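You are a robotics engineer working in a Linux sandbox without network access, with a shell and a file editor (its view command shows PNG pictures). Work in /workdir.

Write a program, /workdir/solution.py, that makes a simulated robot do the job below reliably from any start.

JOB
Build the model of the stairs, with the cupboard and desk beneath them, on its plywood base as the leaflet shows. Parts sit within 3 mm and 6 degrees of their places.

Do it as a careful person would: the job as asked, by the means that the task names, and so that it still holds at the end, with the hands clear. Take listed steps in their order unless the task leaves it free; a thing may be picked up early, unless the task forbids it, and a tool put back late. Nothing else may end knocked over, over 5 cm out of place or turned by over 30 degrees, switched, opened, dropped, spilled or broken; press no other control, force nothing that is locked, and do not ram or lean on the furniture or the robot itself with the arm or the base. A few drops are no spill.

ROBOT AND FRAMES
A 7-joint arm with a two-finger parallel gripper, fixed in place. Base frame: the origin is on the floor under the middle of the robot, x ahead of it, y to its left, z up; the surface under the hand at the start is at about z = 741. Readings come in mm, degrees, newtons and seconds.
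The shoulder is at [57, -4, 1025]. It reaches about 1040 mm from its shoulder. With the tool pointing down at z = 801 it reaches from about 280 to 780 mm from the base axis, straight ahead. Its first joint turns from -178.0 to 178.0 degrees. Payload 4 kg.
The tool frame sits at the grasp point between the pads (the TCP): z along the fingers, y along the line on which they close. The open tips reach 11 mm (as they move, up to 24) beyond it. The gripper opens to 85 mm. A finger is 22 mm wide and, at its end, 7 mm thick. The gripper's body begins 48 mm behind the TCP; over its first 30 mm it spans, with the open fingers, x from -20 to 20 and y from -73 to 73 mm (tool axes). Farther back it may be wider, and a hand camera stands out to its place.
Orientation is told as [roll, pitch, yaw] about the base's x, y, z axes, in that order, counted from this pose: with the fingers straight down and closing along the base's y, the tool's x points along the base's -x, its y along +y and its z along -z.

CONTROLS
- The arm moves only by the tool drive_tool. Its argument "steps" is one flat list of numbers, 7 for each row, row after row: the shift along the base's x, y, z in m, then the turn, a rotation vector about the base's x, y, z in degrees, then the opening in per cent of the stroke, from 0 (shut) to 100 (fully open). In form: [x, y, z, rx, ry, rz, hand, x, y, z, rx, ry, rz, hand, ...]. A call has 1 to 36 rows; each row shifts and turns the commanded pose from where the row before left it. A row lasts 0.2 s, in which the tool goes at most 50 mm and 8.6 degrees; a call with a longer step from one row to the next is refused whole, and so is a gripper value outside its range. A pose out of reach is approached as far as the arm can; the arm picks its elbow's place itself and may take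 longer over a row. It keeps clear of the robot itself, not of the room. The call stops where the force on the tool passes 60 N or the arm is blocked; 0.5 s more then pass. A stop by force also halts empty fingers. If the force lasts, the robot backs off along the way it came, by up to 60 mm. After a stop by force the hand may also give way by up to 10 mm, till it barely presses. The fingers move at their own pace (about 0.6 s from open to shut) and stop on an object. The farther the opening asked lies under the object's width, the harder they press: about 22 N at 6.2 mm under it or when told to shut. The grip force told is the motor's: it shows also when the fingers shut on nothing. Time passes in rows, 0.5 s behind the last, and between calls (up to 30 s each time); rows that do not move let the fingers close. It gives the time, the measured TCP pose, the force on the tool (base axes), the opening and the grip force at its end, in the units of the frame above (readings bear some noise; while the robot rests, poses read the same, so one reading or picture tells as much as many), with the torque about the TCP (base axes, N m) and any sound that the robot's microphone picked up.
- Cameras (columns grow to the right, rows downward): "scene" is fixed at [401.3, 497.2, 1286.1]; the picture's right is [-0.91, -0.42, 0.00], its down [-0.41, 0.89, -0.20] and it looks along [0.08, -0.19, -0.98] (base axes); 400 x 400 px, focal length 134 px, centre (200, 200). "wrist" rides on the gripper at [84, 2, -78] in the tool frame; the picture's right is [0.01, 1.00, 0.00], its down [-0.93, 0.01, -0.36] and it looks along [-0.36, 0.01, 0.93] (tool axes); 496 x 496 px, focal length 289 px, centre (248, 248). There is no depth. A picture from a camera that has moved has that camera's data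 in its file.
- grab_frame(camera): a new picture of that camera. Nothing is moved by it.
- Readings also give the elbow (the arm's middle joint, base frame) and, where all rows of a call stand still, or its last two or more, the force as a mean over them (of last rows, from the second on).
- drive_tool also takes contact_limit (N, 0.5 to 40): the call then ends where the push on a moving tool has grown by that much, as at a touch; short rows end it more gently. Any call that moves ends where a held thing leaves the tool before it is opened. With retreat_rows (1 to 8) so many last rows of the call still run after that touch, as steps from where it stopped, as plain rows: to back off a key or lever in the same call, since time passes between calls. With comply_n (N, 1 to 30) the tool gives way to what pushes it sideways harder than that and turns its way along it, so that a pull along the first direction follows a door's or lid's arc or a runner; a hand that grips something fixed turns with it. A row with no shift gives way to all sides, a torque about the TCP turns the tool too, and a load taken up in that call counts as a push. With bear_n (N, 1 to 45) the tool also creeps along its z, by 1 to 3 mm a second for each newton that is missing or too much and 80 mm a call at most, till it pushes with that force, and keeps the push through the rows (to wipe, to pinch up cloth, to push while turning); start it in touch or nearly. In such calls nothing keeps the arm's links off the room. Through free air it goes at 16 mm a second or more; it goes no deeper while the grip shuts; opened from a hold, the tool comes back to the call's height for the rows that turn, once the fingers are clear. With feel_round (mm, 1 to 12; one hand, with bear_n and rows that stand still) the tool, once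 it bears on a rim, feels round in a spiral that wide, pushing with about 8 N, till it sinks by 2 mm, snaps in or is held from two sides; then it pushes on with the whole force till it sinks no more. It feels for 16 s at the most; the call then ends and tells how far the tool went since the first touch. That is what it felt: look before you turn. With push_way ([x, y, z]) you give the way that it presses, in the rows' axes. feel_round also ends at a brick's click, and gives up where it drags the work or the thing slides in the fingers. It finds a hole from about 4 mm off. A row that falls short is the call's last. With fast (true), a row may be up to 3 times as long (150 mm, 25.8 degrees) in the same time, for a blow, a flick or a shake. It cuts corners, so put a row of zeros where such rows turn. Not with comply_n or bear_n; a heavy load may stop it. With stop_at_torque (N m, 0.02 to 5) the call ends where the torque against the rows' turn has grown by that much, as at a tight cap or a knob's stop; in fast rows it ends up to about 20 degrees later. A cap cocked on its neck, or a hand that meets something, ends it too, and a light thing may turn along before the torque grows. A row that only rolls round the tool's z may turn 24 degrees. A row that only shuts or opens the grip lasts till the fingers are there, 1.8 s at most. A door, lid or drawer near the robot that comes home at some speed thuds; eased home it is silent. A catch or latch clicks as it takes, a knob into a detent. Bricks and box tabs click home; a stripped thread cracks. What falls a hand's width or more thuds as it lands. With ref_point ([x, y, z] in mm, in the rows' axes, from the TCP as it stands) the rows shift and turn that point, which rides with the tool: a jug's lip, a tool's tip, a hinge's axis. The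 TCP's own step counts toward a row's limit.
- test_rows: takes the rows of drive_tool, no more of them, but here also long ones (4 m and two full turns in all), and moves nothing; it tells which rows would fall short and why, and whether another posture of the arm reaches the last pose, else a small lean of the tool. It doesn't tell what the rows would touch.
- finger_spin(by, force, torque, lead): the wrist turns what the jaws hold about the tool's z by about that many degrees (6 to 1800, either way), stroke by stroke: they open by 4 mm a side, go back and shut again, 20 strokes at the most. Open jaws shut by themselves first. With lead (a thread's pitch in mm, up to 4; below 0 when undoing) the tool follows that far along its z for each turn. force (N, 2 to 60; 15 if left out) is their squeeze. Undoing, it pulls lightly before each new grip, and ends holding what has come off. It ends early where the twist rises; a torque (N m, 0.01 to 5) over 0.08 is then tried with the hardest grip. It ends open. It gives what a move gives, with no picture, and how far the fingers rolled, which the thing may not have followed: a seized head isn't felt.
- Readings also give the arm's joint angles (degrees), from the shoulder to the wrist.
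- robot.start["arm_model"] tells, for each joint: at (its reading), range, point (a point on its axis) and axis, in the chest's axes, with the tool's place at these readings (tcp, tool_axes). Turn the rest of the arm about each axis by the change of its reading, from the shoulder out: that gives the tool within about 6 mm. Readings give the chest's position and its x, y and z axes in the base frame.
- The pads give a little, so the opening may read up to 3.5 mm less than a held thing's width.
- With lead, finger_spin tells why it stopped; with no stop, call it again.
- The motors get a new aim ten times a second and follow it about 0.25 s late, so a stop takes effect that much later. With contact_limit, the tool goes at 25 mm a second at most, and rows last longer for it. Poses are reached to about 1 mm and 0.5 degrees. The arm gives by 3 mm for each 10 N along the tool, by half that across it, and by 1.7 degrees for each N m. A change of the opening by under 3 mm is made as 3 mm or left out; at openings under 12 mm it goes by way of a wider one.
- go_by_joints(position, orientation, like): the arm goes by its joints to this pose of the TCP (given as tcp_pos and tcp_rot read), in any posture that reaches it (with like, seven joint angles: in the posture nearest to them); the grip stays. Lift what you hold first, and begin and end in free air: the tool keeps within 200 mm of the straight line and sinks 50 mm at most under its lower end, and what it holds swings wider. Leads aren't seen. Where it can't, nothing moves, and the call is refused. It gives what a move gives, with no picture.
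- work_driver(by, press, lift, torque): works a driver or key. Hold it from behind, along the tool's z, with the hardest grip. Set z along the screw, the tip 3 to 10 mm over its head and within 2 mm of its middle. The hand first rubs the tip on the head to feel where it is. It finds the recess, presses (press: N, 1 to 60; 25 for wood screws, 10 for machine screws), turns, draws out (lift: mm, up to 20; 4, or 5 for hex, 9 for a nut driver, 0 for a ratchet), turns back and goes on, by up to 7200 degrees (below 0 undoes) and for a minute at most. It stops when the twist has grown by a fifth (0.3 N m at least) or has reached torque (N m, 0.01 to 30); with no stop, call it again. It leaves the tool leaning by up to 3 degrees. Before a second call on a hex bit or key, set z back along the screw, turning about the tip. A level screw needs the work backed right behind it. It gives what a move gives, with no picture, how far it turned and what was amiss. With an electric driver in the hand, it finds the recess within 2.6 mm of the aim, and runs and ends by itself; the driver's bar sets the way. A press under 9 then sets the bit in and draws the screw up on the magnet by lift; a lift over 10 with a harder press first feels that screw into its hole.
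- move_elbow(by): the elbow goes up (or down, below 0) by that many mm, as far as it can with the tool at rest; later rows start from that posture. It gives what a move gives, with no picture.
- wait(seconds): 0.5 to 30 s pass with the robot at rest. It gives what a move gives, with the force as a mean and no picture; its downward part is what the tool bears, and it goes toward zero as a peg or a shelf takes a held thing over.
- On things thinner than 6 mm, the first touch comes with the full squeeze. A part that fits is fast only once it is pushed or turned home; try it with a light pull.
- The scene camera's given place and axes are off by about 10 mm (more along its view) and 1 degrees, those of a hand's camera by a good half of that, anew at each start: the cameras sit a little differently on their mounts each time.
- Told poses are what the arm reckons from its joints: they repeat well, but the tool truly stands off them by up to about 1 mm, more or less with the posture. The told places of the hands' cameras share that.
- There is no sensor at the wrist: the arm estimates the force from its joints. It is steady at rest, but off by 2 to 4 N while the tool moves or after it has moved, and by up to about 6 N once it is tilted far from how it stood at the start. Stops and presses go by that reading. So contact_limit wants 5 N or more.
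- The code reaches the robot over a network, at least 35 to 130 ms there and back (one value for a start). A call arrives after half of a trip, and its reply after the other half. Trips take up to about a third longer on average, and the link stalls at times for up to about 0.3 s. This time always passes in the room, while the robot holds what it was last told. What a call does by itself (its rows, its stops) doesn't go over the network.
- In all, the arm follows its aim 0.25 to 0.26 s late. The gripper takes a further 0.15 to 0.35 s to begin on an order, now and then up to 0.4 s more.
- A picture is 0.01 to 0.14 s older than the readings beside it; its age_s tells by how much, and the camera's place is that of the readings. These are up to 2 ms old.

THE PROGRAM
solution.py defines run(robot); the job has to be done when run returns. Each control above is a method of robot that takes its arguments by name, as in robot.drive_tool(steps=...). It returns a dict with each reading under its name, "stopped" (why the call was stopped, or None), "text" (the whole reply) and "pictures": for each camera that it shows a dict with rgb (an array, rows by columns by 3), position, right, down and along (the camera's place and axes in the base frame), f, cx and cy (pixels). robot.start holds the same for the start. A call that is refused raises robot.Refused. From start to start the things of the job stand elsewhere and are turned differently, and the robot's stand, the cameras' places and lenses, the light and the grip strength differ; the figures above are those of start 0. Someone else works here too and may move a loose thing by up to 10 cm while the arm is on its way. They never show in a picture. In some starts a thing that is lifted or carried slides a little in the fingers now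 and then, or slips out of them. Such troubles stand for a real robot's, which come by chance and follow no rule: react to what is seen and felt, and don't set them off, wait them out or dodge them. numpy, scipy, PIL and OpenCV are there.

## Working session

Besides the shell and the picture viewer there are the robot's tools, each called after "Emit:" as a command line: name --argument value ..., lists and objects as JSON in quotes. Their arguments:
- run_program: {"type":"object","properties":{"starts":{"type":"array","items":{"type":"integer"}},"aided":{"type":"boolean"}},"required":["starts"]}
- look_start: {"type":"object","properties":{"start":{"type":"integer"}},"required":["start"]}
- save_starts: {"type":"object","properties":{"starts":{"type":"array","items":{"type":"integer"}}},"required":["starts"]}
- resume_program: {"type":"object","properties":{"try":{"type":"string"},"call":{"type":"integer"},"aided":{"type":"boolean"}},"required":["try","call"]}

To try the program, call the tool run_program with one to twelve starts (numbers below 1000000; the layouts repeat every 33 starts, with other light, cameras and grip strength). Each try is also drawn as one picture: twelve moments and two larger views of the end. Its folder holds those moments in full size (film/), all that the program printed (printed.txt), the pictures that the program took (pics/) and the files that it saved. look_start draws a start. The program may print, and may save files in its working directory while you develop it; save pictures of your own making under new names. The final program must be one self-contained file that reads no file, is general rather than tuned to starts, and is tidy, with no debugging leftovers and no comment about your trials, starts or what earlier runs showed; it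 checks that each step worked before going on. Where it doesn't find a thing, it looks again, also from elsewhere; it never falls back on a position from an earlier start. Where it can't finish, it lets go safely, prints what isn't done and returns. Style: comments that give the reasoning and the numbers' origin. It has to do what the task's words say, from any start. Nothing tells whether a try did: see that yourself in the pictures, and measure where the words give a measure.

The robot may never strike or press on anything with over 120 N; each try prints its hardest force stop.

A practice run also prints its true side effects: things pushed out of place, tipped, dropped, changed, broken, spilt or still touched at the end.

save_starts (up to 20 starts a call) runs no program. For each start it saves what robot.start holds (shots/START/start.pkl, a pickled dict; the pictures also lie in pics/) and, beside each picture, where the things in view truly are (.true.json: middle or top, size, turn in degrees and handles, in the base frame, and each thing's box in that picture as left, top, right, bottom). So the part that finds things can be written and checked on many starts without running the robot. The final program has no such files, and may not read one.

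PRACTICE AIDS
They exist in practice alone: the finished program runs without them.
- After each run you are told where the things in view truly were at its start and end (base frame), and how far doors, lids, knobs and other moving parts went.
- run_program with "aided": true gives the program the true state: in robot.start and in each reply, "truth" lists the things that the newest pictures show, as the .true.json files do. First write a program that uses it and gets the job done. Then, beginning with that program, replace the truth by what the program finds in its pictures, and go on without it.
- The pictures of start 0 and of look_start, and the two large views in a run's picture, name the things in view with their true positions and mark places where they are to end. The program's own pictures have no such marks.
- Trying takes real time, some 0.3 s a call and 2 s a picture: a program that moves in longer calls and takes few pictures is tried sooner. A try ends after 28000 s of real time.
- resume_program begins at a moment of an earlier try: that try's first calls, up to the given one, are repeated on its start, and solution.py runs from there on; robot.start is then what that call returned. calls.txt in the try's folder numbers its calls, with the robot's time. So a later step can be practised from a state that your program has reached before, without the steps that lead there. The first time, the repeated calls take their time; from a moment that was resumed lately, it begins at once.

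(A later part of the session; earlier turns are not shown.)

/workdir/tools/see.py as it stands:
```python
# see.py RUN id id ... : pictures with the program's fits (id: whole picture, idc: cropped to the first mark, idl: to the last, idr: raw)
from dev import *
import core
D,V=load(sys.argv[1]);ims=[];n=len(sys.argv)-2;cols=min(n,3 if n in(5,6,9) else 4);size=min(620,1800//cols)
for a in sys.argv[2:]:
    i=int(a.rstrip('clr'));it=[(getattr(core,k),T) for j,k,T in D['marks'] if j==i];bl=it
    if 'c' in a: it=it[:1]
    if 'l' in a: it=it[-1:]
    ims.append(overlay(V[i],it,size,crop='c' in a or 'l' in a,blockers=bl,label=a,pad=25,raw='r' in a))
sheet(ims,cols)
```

Emit:
run_program --starts '[2]' --aided true

```text
start 2: the program ran to its end; ended at 731 s after 463 calls; force stops 0; side effects: sm post5 is still touched; picture: runs/008_start2/film.png
truly, at the start (base frame, mm): model cupboard middle [169.0, 835.0, 773.0], turned -179.0 degrees; model desk leg middle [50.0, 506.0, 772.0], turned -44.0 degrees; model desk well middle [-55.0, 774.0, 752.0], turned 22.0 degrees; model desk lid middle [-78.0, 602.0, 758.0], turned -38.0 degrees; wall string middle [115.0, 655.0, 830.0], turned -126.0 degrees; open string middle [72.0, 665.0, 824.0], turned -122.0 degrees; stair tread middle [423.0, 329.0, 758.0], turned 35.0 degrees; newel post middle [494.0, 184.0, 804.0], turned -36.0 degrees; stair tread middle [557.0, 242.0, 758.0], turned 68.0 degrees; baluster middle [429.0, 231.0, 798.0], turned -36.0 degrees; stair tread middle [501.0, 402.0, 758.0], turned 42.0 degrees; baluster middle [461.0, 207.0, 798.0], turned -36.0 degrees; stair tread middle [590.0, 325.0, 758.0], turned 47.0 degrees; baluster middle [358.0, 282.0, 798.0],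 turned -36.0 degrees; stair tread middle [527.0, 473.0, 758.0], turned 60.0 degrees; baluster middle [526.0, 160.0, 798.0], turned -36.0 degrees
truly, at the end (base frame, mm): model cupboard middle [296.0, 549.0, 791.0], turned -36.0 degrees; model desk well middle [-53.0, 764.0, 752.0], turned 26.0 degrees; model desk lid middle [281.0, 434.0, 753.0], turned -38.0 degrees; wall string middle [325.0, 578.0, 837.0], turned -36.0 degrees; open string middle [278.0, 513.0, 834.0], turned -36.0 degrees; stair tread middle [251.0, 582.0, 812.0], turned -36.0 degrees; stair tread middle [218.0, 606.0, 786.0], turned 143.0 degrees; stair tread middle [316.0, 535.0, 864.0], turned -36.0 degrees; stair tread middle [348.0, 512.0, 890.0], turned 144.0 degrees; baluster middle [227.0, 550.0, 846.0], turned 9.0 degrees; stair tread middle [380.0, 488.0, 916.0], turned 144.0 degrees; baluster middle [260.0, 526.0, 872.0], turned 23.0 degrees; stair tread middle [283.0, 558.0, 838.0], turned 144.0 degrees; newel post middle [193.0, 573.0, 846.0], turned 69.0 degrees; handrail middle [203.0, 410.0, 763.0], turned -69.0 degrees; stair model leaflet middle [534.0, 722.0, 878.0], turned -42.0 degrees
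;b.fit_part(p)
                         ~~~~~~~~~~^^^
  File "solution.py", line 1369, in fit_part
    self.seat(part, plan)
    ~~~~~~~~~^^^^^^^^^^^^
  File "solution.py", line 1353, in seat
    raise Trouble(f"the {part.kind.name} does not go in")
<run_path>.Trouble: the newel post does not go in
```

```bash
cd /workdir && grep -v -e '^found' -e '  next' runs/008_start2/notes.txt | cut -c1-150 | head -130
```

```text
  [4] go_by_joints 
calibrated 0.89 -0.89 (302.1 545.8 762.9 | 0.0 -0.0 -35.9) (2.2 1.2 -8.3 | 0.8 -0.3 0.4)
leaflet 0.92 (73.7 184.2 -0.2 | 0.2 0.0 -6.3)
== checkpoint 0 call 43 t 70.40 real 61
stopover (-322.5 -52.7 -18.0 | 0.0 0.0 160.0)
pick cupboard 7.04 4.50 1.06 1.48 60 60 (0.0 9.0 67.6 | 180.0 -30.0 -90.0)
 remeasure 18 0.84 0.84 167 0.86 (-271.6 162.3 -17.9 | -0.3 0.2 -142.8)
 remeasure 19 0.88 0.94 149 0.70 (-271.3 162.4 -17.9 | -0.3 0.1 -142.8)
 at (0.4 1.1 0.2 | -0.0 0.1 -0.3) [-1.3 -1.6  0.6]
 shut 44.00 (0.4 1.0 -0.1 | -0.0 0.1 -0.3) [-1.2 -1.2  0.5] 22.10
 lifted 44.00 [ 0.7 -1.4 -1.9]
 held 20 0.88 94 (-0.8 0.4 0.1 | -0.0 -0.3 -0.0) [0.17 0.09 0.2  0.27 0.58 0.24]
 down (0.8 -0.2 0.7 | 0.1 0.0 -0.1) [ 1.7 -0.1  0.6] True
pick cupboard 1.87 0.00 1.03 0.84 66 66 (0.0 0.0 56.6 | 180.0 0.0 0.0)
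 remeasure 21 0.87 0.87 197 0.74 (-322.6 -51.2 -18.4 | -0.5 -0.0 160.2)
 remeasure 22 0.86 0.86 166 0.73 (-322.3 -51.0 -18.2 | -0.5 -0.0 160.3)
 at (-0.2 0.3 -0.3 | -0.2 -0.0 0.2) [-0.9 -2.3  0. ]
 shut 50.00 (0.0 0.1 -0.4 | -0.1 -0.0 0.2) [-1.1 -2.1 -0.1] 22.30
 lifted 50.00 [ 1.5 -0.2 -2.7]
 held 23 0.78 115 (-0.5 0.4 0.2 | 0.3 -0.1 -0.2) [0.14 0.09 0.15 0.29 0.21 0.2 ]
 held 24 0.58 116 (-0.6 0.4 0.1 | 0.2 -0.6 -0.2) [0.17 0.11 0.2  0.32 0.24 0.23]
 sight 24 0.95 229 (-0.0 -0.2 -0.2 | 0.0 -0.0 0.0)
 hover (0.3 -0.8 12.6 | -0.1 -0.0 -0.3) [ 0.  -2.2 -1.3]
 held 25 0.65 118 (-0.7 0.4 0.2 | 0.2 -0.7 -0.2) [0.15 0.1  0.19 0.32 0.23 0.21]
 sight 25 0.95 233 (-0.3 -0.1 -0.2 | 0.0 -0.0 0.0)
 hover (-0.3 -0.0 12.3 | -0.1 0.0 0.2) [-0.2 -2.8 -1.3]
 down (-0.7 -0.9 0.3 | -0.3 0.3 0.2) [-0.5 -2.3  0.3] [0.29, 0.08, 0.05] True
 sight 26 0.95 292 (-0.1 -0.0 -0.4 | 0.0 -0.0 0.0)
INSPECT cupboard 0.70 167 (-0.1 -0.0 -0.3 | 0.1 0.2 -0.1)
== checkpoint 1 call 75 t 153.40 real 112
pick desk leg 2.94 0.75 1.43 0.76 28 28 (0.0 -3.9 51.4 | 180.0 15.0 -90.0)
  [77] move_elbow 
 remeasure 27 0.85 0.85 80 0.97 (-180.9 -179.0 -18.4 | 0.2 -0.1 -8.2)
 remeasure 28 0.82 0.80 68 0.97 (-181.1 -179.2 -18.0 | -0.1 -0.2 -8.3)
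 at (0.1 -0.2 0.3 | -0.1 -0.1 -0.1) [0.5 0.4 0.1]
 shut 11.80 (0.1 -0.2 0.3 | -0.1 -0.1 -0.1) [0.5 0.6 0.2] 22.00
 lifted 11.80 [ 0.5  0.1 -2.3]
 held 29 0.81 39 (-0.1 0.4 -0.2 | -0.0 0.1 0.0) [0.29 0.14 0.37 0.32 0.34 0.28]
 held 30 0.63 38 (-0.2 0.5 -0.3 | -0.2 0.1 0.2) [0.31 0.14 0.39 0.34 0.47 0.28]
 sight 30 0.86 270 (0.1 -0.7 -0.6 | 0.0 -0.0 -0.0)
 hover (-0.2 0.6 10.4 | -0.2 0.1 -0.3) [ 0.1 -0.6  0.5]
 held 31 0.56 39 (0.2 0.5 -0.4 | -0.2 0.1 0.3) [0.42 0.13 0.45 0.34 0.43 0.27]
 sight 31 0.81 282 (-0.0 -0.3 -0.4 | 0.0 -0.0 -0.0)
 hover (0.0 0.0 10.8 | 0.1 -0.2 0.2) [ 0.2  0.  -0.6]
 down (-0.1 0.3 7.1 | 0.2 -0.2 0.2) [0.6 0.5 0.4] [-0.33, 0.21, 0.03] True
 held 32 0.63 39 (0.7 0.5 -0.9 | -0.2 0.5 0.3) [0.33 0.13 0.41 0.34 0.39 0.27]
 sight 32 0.85 241 (0.2 -0.7 -0.6 | 0.0 -0.0 -0.0)
 hover (-0.4 -0.8 10.5 | -0.2 -0.2 0.1) [-1.1  0.3 -0.7]
 down (-0.0 -0.5 1.1 | -0.2 -0.1 0.1) [-1.1 -0.6  1.2] [-0.03, -0.13, 0.14] True
 sight 33 0.86 316 (0.1 -0.5 -0.5 | 0.0 -0.0 -0.0)
INSPECT desk leg 0.67 60 (0.2 0.1 0.1 | 0.1 -0.5 0.0)
== checkpoint 2 call 99 t 195.80 real 147
pick desk well 10.19 5.75 1.79 2.65 19.40 19.40 (43.0 -6.4 35.9 | 180.0 -15.0 90.0)
 remeasure 34 0.92 0.92 220 0.99 (-423.6 -23.1 -18.5 | 0.2 -0.2 58.0)
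 remeasure 35 0.91 0.91 209 0.98 (-423.2 -23.2 -18.3 | 0.2 -0.2 58.0)
 at (-0.5 -0.0 -0.1 | 0.2 -0.0 0.1) [ 0.6  1.  -0.7]
 shut 3.70 (-0.2 0.0 -0.6 | 0.2 0.1 0.1) [ 0.3  1.2 -0.8] 18.00
 lifted 3.70 [ 0.8 -0.7 -0.2]
 held 36 0.92 150 (-0.5 0.4 0.4 | -0.2 -0.2 -0.2) [0.22 0.19 0.43 0.27 0.28 0.15]
  [108] drive_tool stopped in row 5: the held thing left the tool; the commanded pose is now the measured one
 held 37 0.14 154 (0.3 0.4 0.1 | 0.1 -0.5 -0.0) [0.35 0.23 0.48 0.3  0.74 0.25]
 sight 37 0.85 265 (-0.2 0.2 0.1 | 0.0 -0.0 0.0)
 hover (-0.4 -0.1 8.8 | -0.1 0.0 0.1) [-1.1 -1.   0.1]
 held 38 0.22 153 (0.4 0.5 0.6 | -0.1 -0.9 -0.3) [0.32 0.22 0.46 0.29 0.55 0.22]
 sight 38 0.86 252 (0.0 -0.0 0.0 | 0.0 -0.0 0.0)
 hover (-0.2 0.3 8.5 | 0.2 -0.2 -0.1) [-0.9 -0.9 -0.2]
 down (0.0 0.4 -4.4 | 0.2 -0.2 -0.0) [-0.6 -1.5 -0.1] [0.21, -0.18, 0.11] False
 sight 39 0.85 365 (0.0 0.3 -0.4 | 0.0 0.0 0.1)
INSPECT desk well 0.28 185 (-0.3 1.0 1.6 | -0.1 0.8 -0.3)
== checkpoint 3 call 118 t 228.10 real 170
pick desk lid 1.81 0.00 0.78 1.03 73.50 73.50 (-2.5 -4.0 9.9 | 166.4 0.0 -180.0)
 remeasure 40 0.75 0.77 119 0.99 (-340.4 -173.4 0.1 | -0.7 -0.0 -2.3)
 remeasure 41 0.77 0.78 138 0.99 (-340.7 -173.1 0.3 | -0.2 0.0 -2.3)
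 at (0.3 0.1 -0.4 | 0.0 0.2 0.1) [ 1.1 -1.9  1.2]
 shut 57.70 (0.3 0.2 -0.7 | 0.0 0.2 0.1) [ 1.  -1.7  1.1] 22.20
 lifted 57.70 [ 1.1 -0.9 -0.6]
 held 42 0.50 90 (-0.6 1.8 0.6 | -0.6 -0.2 -0.4) [0.26 0.15 0.4  0.33 0.33 0.23]
 held 43 0.73 89 (-0.4 2.4 0.3 | -0.9 -0.0 0.1) [0.16 0.09 0.24 0.3  0.2  0.14]
 sight 43 0.82 290 (0.1 0.2 0.0 | -0.0 0.0 0.0)
 hover (-0.6 -0.4 16.7 | -0.4 -0.0 0.1) [ 1.  -1.8  0.4]
 held 44 0.76 89 (-0.5 2.4 0.3 | -1.1 -0.1 0.1) [0.17 0.09 0.24 0.3  0.21 0.15]
 sight 44 0.82 266 (-0.1 0.2 -0.1 | -0.0 -0.0 0.0)
 hover (-0.3 -0.5 16.9 | -0.2 -0.1 0.1) [ 1.1 -1.8  0.4]
 down (0.0 -0.2 -4.0 | -0.2 -0.1 0.1) [ 0.8 -0.9  0.2] [0.14, 0.0, 0.07] False
 sight 45 0.69 428 (0.1 0.3 -0.1 | -0.0 -0.0 0.0)
INSPECT desk lid 0.53 109 (-0.2 -1.2 -1.5 | 0.3 -1.4 -1.0)
== checkpoint 4 call 136 t 259.30 real 195
pick wall string 1.69 0.00 0.92 0.77 22 28 (32.0 0.0 107.9 | 180.0 0.0 180.0)
 remeasure 46 0.77 0.77 233 0.98 (-215.4 -19.7 -15.3 | -0.0 0.2 -90.0)
 remeasure 47 0.76 0.75 141 0.97 (-215.2 -19.8 -15.4 | -0.0 0.3 -90.0)
 at (-0.2 -0.1 -0.2 | 0.1 -0.1 0.1) [ 0.6 -1.   0.1]
 shut 11.80 (-0.2 -0.1 -0.5 | 0.1 -0.1 0.1) [ 0.6 -1.2  0.4] 21.80
 lifted 11.80 [ 1.6  0.  -3.4]
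 held 48 0.76 82 (-0.7 0.4 0.0 | 0.1 -0.2 0.0) [0.2  0.14 0.34 0.27 0.38 0.19]
 held 49 0.59 82 (-0.8 0.3 0.1 | -0.0 -0.2 0.2) [0.2  0.15 0.33 0.29 0.35 0.2 ]
 sight 49 0.72 388 (0.0 0.3 -0.3 | 0.0 -0.0 -0.0)
 hover (0.6 -0.2 11.4 | 0.3 -0.1 0.2) [ 0.4 -0.8 -3.1]
 held 50 0.63 81 (-0.8 0.3 0.0 | 0.1 -0.3 0.1) [0.21 0.15 0.35 0.28 0.34 0.19]
 sight 50 0.72 389 (0.1 0.1 -0.1 | -0.0 -0.0 -0.0)
 hover (0.1 -0.5 11.5 | -0.2 0.2 0.3) [ 0.5 -0.5 -2.8]
 down (0.6 -0.4 -0.0 | -0.2 -0.2 0.1) [-0.2 -0.8  0.8] [0.09, -0.07, -0.03] True
 sight 51 0.60 544 (0.0 0.2 -0.2 | -0.0 -0.0 -0.0)
INSPECT wall string 0.62 137 (-0.6 -0.4 -0.4 | 0.1 0.3 0.1)
== checkpoint 5 call 154 t 286.50 real 221
pick open string 1.37 0.00 0.61 0.77 28 28 (24.0 0.0 105.9 | 180.0 0.0 180.0)
 remeasure 52 0.83 0.83 276 0.94 (-255.6 -37.2 -17.1 | 0.2 0.1 -86.1)
 remeasure 53 0.84 0.85 218 0.70 (-255.7 -37.1 -18.2 | 0.0 0.2 -86.1)
 at (0.0 -0.2 -0.2 | -0.5 -0.1 -0.1) [ 0.1 -0.4  0.2]
 shut 11.80 (0.3 0.1 -1.4 | -0.1 0.1 0.2) [ 0.5 -0.8  5.8] 21.80
 lifted 11.80 [ 0.3 -0.9 -2.1]
 held 54 0.87 128 (-1.1 0.5 1.1 | 0.3 -0.5 -0.2) [0.15 0.11 0.21 0.27 0.16 0.18]
 held 55 0.69 130 (-0.6 0.7 2.1 | 0.3 -1.5 0.0) [0.2  0.12 0.35 0.27 0.19 0.19]
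 sight 55 0.72 398 (0.2 -0.1 -0.3 | -0.0 0.0 0.0)
 hover (1.2 0.2 11.1 | 0.0 -0.3 -0.3) [ 2.  -3.1 -1.1]
 held 56 0.72 130 (-0.2 0.8 3.0 | 0.3 -1.7 -0.0) [0.23 0.12 0.52 0.26 0.23 0.18]
 sight 56 0.71 414 (0.2 -0.1 -0.4 | -0.0 -0.0 0.1)
 hover (1.4 -0.0 10.9 | -0.2 -0.4 0.2) [ 1.9 -3.5 -0.7]
 down (-0.7 -0.0 4.7 | 0.2 -0.4 0.1) [ 0.5 -1.5  0.5] [0.14, -0.1, 0.07] True
 held 57 0.71 139 (-0.5 0.7 4.3 | 0.3 -2.4 0.1) [0.19 0.11 0.27 0.27 0.18 0.19]
 sight 57 0.71 402 (0.3 -0.2 -0.5 | -0.0 -0.0 0.1)
 hover (0.8 -0.2 11.0 | -0.3 0.1 0.0) [ 0.3 -0.5 -1.6]
 down (0.3 0.3 4.7 | -0.2 -0.2 -0.1) [ 0.9 -0.5  0.1] [-0.09, -0.07, 0.02] True
 held 58 0.74 139 (-0.7 0.6 5.2 | 0.3 -2.2 0.1) [0.19 0.11 0.35 0.27 0.2  0.19]
 sight 58 0.71 414 (0.2 -0.1 -0.4 | -0.0 0.0 0.0)
 hover (-0.6 -0.1 11.1 | -0.1 0.3 0.0) [ 0.1 -1.3 -1.2]
 down (-0.5 0.0 3.7 | 0.0 0.2 0.0) [ 0.9  0.3 -0.9] [-0.19, 0.01, -0.04] True
 held 59 0.85 145 (-1.3 0.4 7.4 | 0.2 -1.7 0.2) [0.14 0.1  0.14 0.27 0.13 0.19]
 sight 59 0.73 430 (0.1 0.1 -0.1 | -0.0 -0.0 0.0)
 hover (0.1 0.4 10.8 | 0.4 0.3 -0.1) [ 0.9 -0.7 -2.5]
 down (0.2 -0.0 0.1 | 0.2 -0.0 -0.1) [ 1.  -0.9 -0.4] [-0.11, -0.09, 0.04] True
```

```bash
cd /workdir && sed -n '/checkpoint 6 /,$p' runs/008_start2/notes.txt | grep -e INSPECT -e down -e shut -e '  \[' -e 'checkpoint' | sed 's/\[[-0-9., ]*\] \(True\|False\)/\1/' | cut -c1-110; grep -A14 -e 'checkpoint 12' -e 'checkpoint 17' runs/008_start2/notes.txt | grep -e held -e remeas -e sight | cut -c1-70;  python3 tools/see.py 008_start2 25 31 36 44 50 56 65 71
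```

```text
== checkpoint 6 call 184 t 327.80 real 269
 shut 43.30 (-0.1 -1.1 0.3 | -0.2 0.0 -0.1) [-0.4 -1.5  0.8] 21.70
 down (-0.5 0.3 0.1 | -0.0 -0.1 0.3) [ 1.2 -1.6 -0.1] True
INSPECT tread 0.72 123 (-0.6 -0.5 -0.8 | -0.2 -0.0 0.1)
== checkpoint 7 call 202 t 358.20 real 295
 shut 42.90 (0.2 -0.3 0.1 | 0.3 -0.2 0.1) [-2.1 -1.6 -1.6] 21.90
 down (-0.6 0.2 -2.0 | 0.1 -0.1 -0.1) [-1.2 -0.6  2.6] False
INSPECT tread 0.85 123 (-0.9 0.1 -0.3 | -0.0 -0.1 -1.1)
== checkpoint 8 call 220 t 387.70 real 321
 shut 42.90 (-0.4 -0.0 0.1 | -0.1 -0.1 0.1) [-2.1 -0.3  0.2] 21.90
 down (-0.1 0.2 0.1 | -0.0 -0.0 0.1) [ 1.4 -0.1 -1.5] True
INSPECT tread 0.79 123 (-0.2 -0.3 -0.6 | 0.1 0.1 -0.0)
== checkpoint 9 call 238 t 417.60 real 346
 shut 43.30 (-0.7 -0.5 -0.1 | 0.0 0.2 0.2) [ 0.5 -0.8 -0.6] 21.60
 down (-0.1 -0.1 0.1 | -0.2 -0.0 0.0) [-1.4 -1.1  0.6] True
INSPECT tread 0.72 124 (-0.3 0.0 -0.8 | -0.2 -0.1 -0.0)
== checkpoint 10 call 256 t 445.70 real 369
 shut 42.90 (0.5 -0.3 0.5 | 0.2 0.2 -0.3) [-0.1  0.3 -1.2] 21.70
 down (0.6 0.4 -0.3 | -0.2 0.1 0.1) [-0.1 -1.2  3.8] False
INSPECT tread 0.73 123 (0.3 0.1 -0.7 | -0.1 -0.1 0.1)
== checkpoint 11 call 274 t 474.60 real 392
 shut 42.90 (0.0 -0.4 0.0 | 0.2 -0.1 -0.1) [-1.2 -1.2 -2.3] 21.50
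 down (0.0 0.5 -0.2 | -0.1 -0.0 -0.1) [-1.2 -2.3  0.7] True
INSPECT tread 0.75 123 (-0.5 -0.2 -0.6 | 0.0 -0.1 -0.0)
== checkpoint 12 call 292 t 501.90 real 414
 shut 9.20 (-0.1 0.3 -0.5 | -0.2 0.1 -0.1) [ 0.3 -2.6  0.8] 22.20
 down (-0.2 -0.1 13.8 | -0.1 -0.1 0.1) [ 0.6 -0.9 -1. ] True
 down (-0.2 0.8 13.9 | 0.3 0.1 0.1) [ 1.  -0.6 -0.9] True
 down (0.5 -0.8 13.2 | -0.1 -0.2 0.1) [-0.2 -0.7 -0.5] True
 down (-0.7 0.1 13.5 | -0.1 0.4 -0.4) [ 0.1 -1.5 -0.4] True
 down (0.3 0.2 13.6 | -0.1 -0.5 0.1) [-0.3 -2.  -0.4] True
 down (-0.2 -0.1 -2.4 | -0.0 0.2 0.1) [ 0.1 -2.4  1.6] True
INSPECT baluster 0.60 58 (0.0 0.6 0.1 | 0.5 -0.1 -0.0)
== checkpoint 13 call 330 t 550.10 real 466
 shut 9.20 (-0.5 0.4 -0.2 | -0.3 0.2 -0.2) [ 0.2 -0.5  0.4] 21.90
 down (-0.6 0.5 13.7 | 0.1 0.2 0.1) [-1.7  1.  -0.2] True
 down (0.2 0.1 13.7 | 0.1 0.0 0.1) [-1.   0.4  0. ] True
 down (0.2 -0.1 13.5 | 0.1 0.0 0.1) [-0.8  0.1  0. ] True
 down (-0.2 0.3 13.5 | -0.0 -0.0 -0.1) [-0.1 -0.6 -0.6] True
 down (-0.1 -0.0 13.8 | 0.0 -0.2 -0.1) [-1.  -0.9  0. ] True
 down (0.7 -0.1 -3.1 | 0.1 -0.2 -0.1) [-0.9  0.3  1.6] False
INSPECT baluster 0.79 54 (-0.3 0.0 -0.8 | -1.4 0.2 -0.0)
== checkpoint 14 call 368 t 600.50 real 520
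 shut 9.20 (0.4 0.2 0.1 | -0.1 0.0 -0.2) [ 0.8 -0.9  0.5] 21.30
 down (-0.2 -0.1 14.7 | 0.1 -0.1 0.1) [-0.9 -0.2  0.7] True
 down (-0.6 0.2 14.6 | -0.2 0.3 0.1) [-0.9 -0.2  0.1] True
 down (-0.2 -0.0 14.9 | 0.2 -0.1 -0.4) [-0.7 -0.8  0.9] True
 down (0.5 0.2 -1.9 | -0.2 -0.0 -0.1) [ 0.7 -1.4  2.5] False
INSPECT baluster 0.57 56 (0.0 0.3 -0.2 | -0.2 0.1 -0.0)
== checkpoint 15 call 398 t 640.50 real 561
 shut 9.20 (-0.3 0.5 -0.1 | 0.1 -0.1 -0.3) [ 0.9 -0.6 -1.8] 22.00
 down (-0.5 0.6 14.1 | 0.2 0.0 0.1) [-0.4 -0.6 -1.6] True
 down (-0.3 -0.2 14.0 | -0.1 0.0 0.1) [ 0.8 -0.5 -1.5] True
 down (-0.0 -0.5 13.8 | -0.0 -0.1 0.1) [ 0.6 -0.7 -0.7] True
 down (0.3 0.1 -2.6 | 0.1 -0.0 -0.2) [ 2.4 -1.7  0.9] False
INSPECT baluster 0.70 55 (-0.5 -0.3 -0.8 | -1.5 0.2 -0.0)
== checkpoint 16 call 428 t 680.40 real 608
 shut 13.70 (0.2 0.2 0.4 | -0.1 0.2 0.2) [ 1.7 -0.9 -1.6] 21.70
 down (-0.1 0.0 13.1 | -0.1 -0.1 0.0) [ 1.3 -0.4  0.4] True
 down (-0.4 0.1 7.1 | 0.2 0.3 0.0) [ 1.2 -0.5  0.5] True
 down (-0.2 -0.5 7.0 | -0.2 -0.1 0.1) [-0.2 -0.7 -1.5] True
 down (0.1 0.5 6.8 | 0.5 -0.0 0.0) [ 0.5 -1.1 -1.1] True
 down (0.1 -0.3 7.0 | -0.2 -0.1 0.1) [-1.4 -1.4  0.2] True
 down (0.4 0.1 6.9 | -0.1 0.0 0.1) [-1.  -1.7  0.7] True
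    checkpoint(b,str(k));b.fit_part(p)
== checkpoint end call 463 t 731.00 real 678
 remeasure 97 0.83 0.83 61 0.94 (200.3 -180.1 -13.0 | -0.1 0.1 -135.0)
 remeasure 98 0.80 0.76 50 0.93 (200.1 -179.9 -12.8 | -0.1 0.1 -135.0)
 held 99 0.69 40 (-0.4 0.3 -0.1 | 0.2 -1.2 0.0) [0.46 0.16 0.51 0.22 0
 held 100 0.68 41 (-0.5 0.4 -0.2 | 0.3 -1.5 0.0) [0.46 0.15 0.52 0.2  
 sight 100 0.65 767 (-0.4 0.2 -0.1 | 0.0 0.0 0.1)
 held 101 0.70 40 (-0.5 0.4 -0.2 | 0.4 -1.4 0.0) [0.46 0.14 0.52 0.2  
 sight 101 0.65 751 (-0.2 0.3 -0.2 | 0.0 -0.0 0.0)
```

View /workdir/v/a.png

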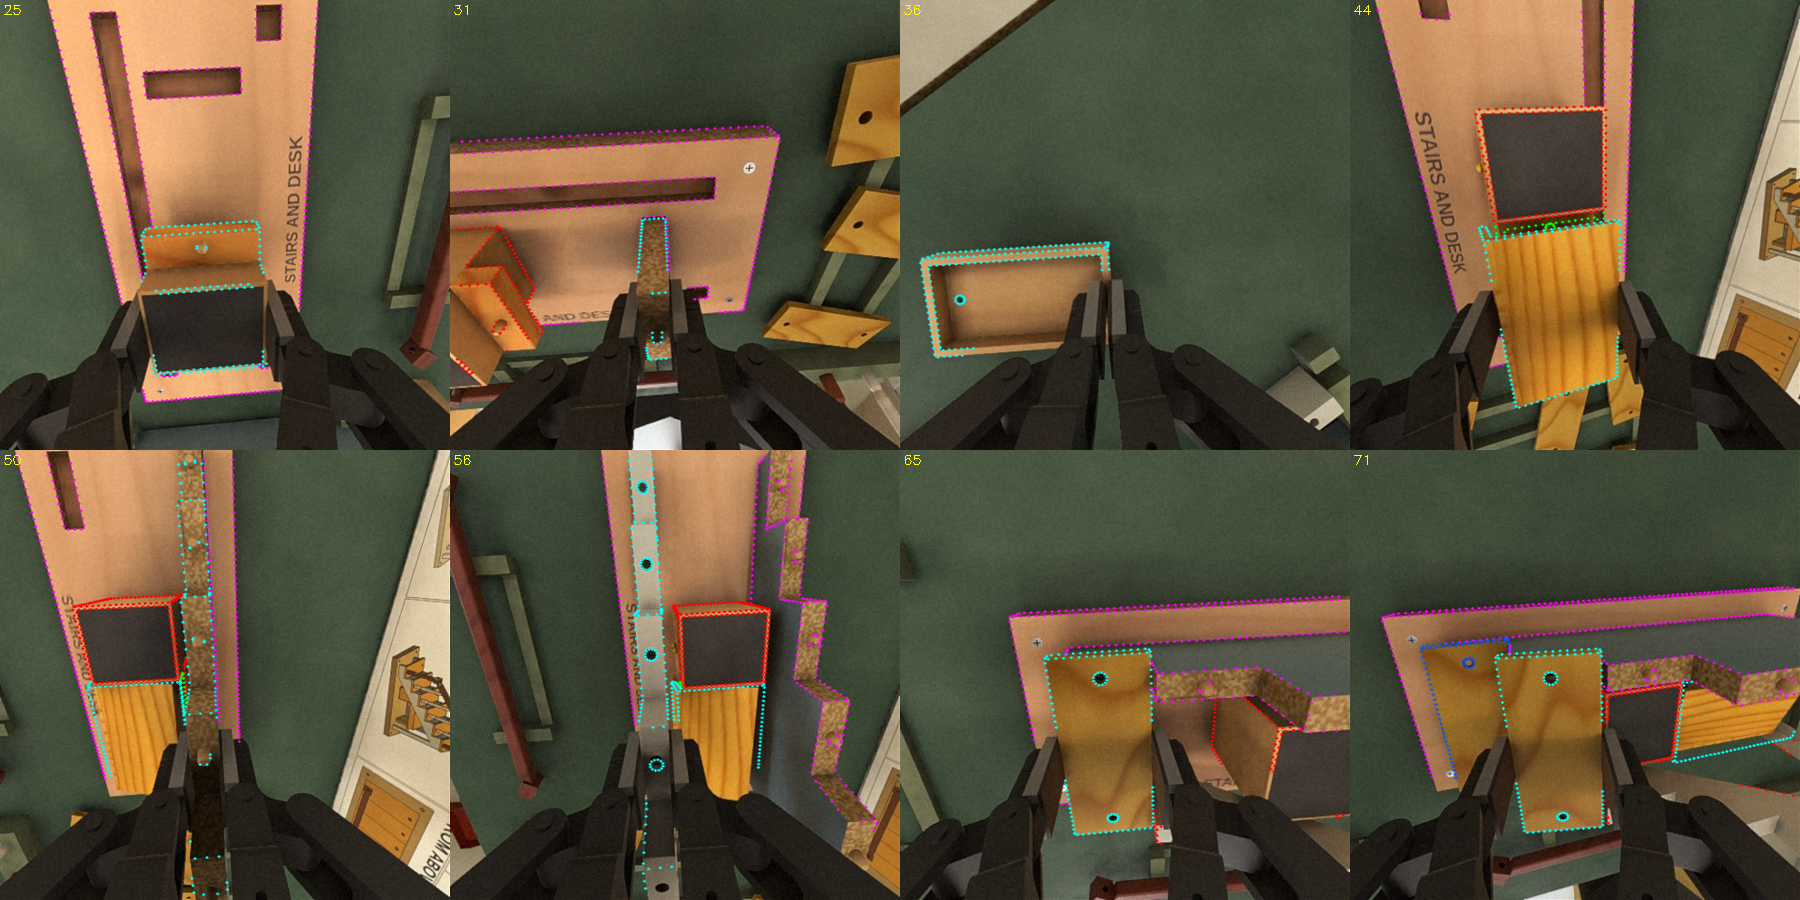

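```bash
cd /workdir && ls && wc -l src/*.py tools/*.py && cat build.sh
```

```text
build.sh
core.py
data
pics
runs
shots
solution.py
src
start0
tools
v
    10 src/05_dev.py
   215 src/10_geometry.py
   120 src/20_models.py
    80 src/25_plan.py
   198 src/30_vision.py
    84 src/40_search.py
   127 src/50_arm.py
   143 src/60_bench.py
   147 src/70_finder.py
   188 src/80_hands.py
    68 src/90_builder.py
    36 tools/ba.py
    17 tools/col.py
    41 tools/dev.py
    45 tools/devlog.py
    19 tools/e1.py
     9 tools/e2.py
     9 tools/ed.py
    44 tools/geo.py
    16 tools/m1.py
    20 tools/m2.py
    23 tools/m3.py
    18 tools/m4.py
     9 tools/m5.py
    13 tools/m6.py
    10 tools/m7.py
     8 tools/mont.py
    18 tools/mosaic.py
    29 tools/pfit.py
     4 tools/res.py
    10 tools/see.py
    10 tools/show.py
    12 tools/t1.py
    13 tools/t2.py
    19 tools/t3.py
     6 tools/t4.py
    11 tools/t5.py
    58 tools/xlib.py
  1907 total
#!/bin/sh
# build.sh [dev file]: core.py = the program; solution.py = program (+ dev file)
cd /workdir; cat src/*.py > core.py
if [ -n "$1" ]; then cat core.py tools/devlog.py "$@" > solution.py; else cp core.py solution.py; fi
```

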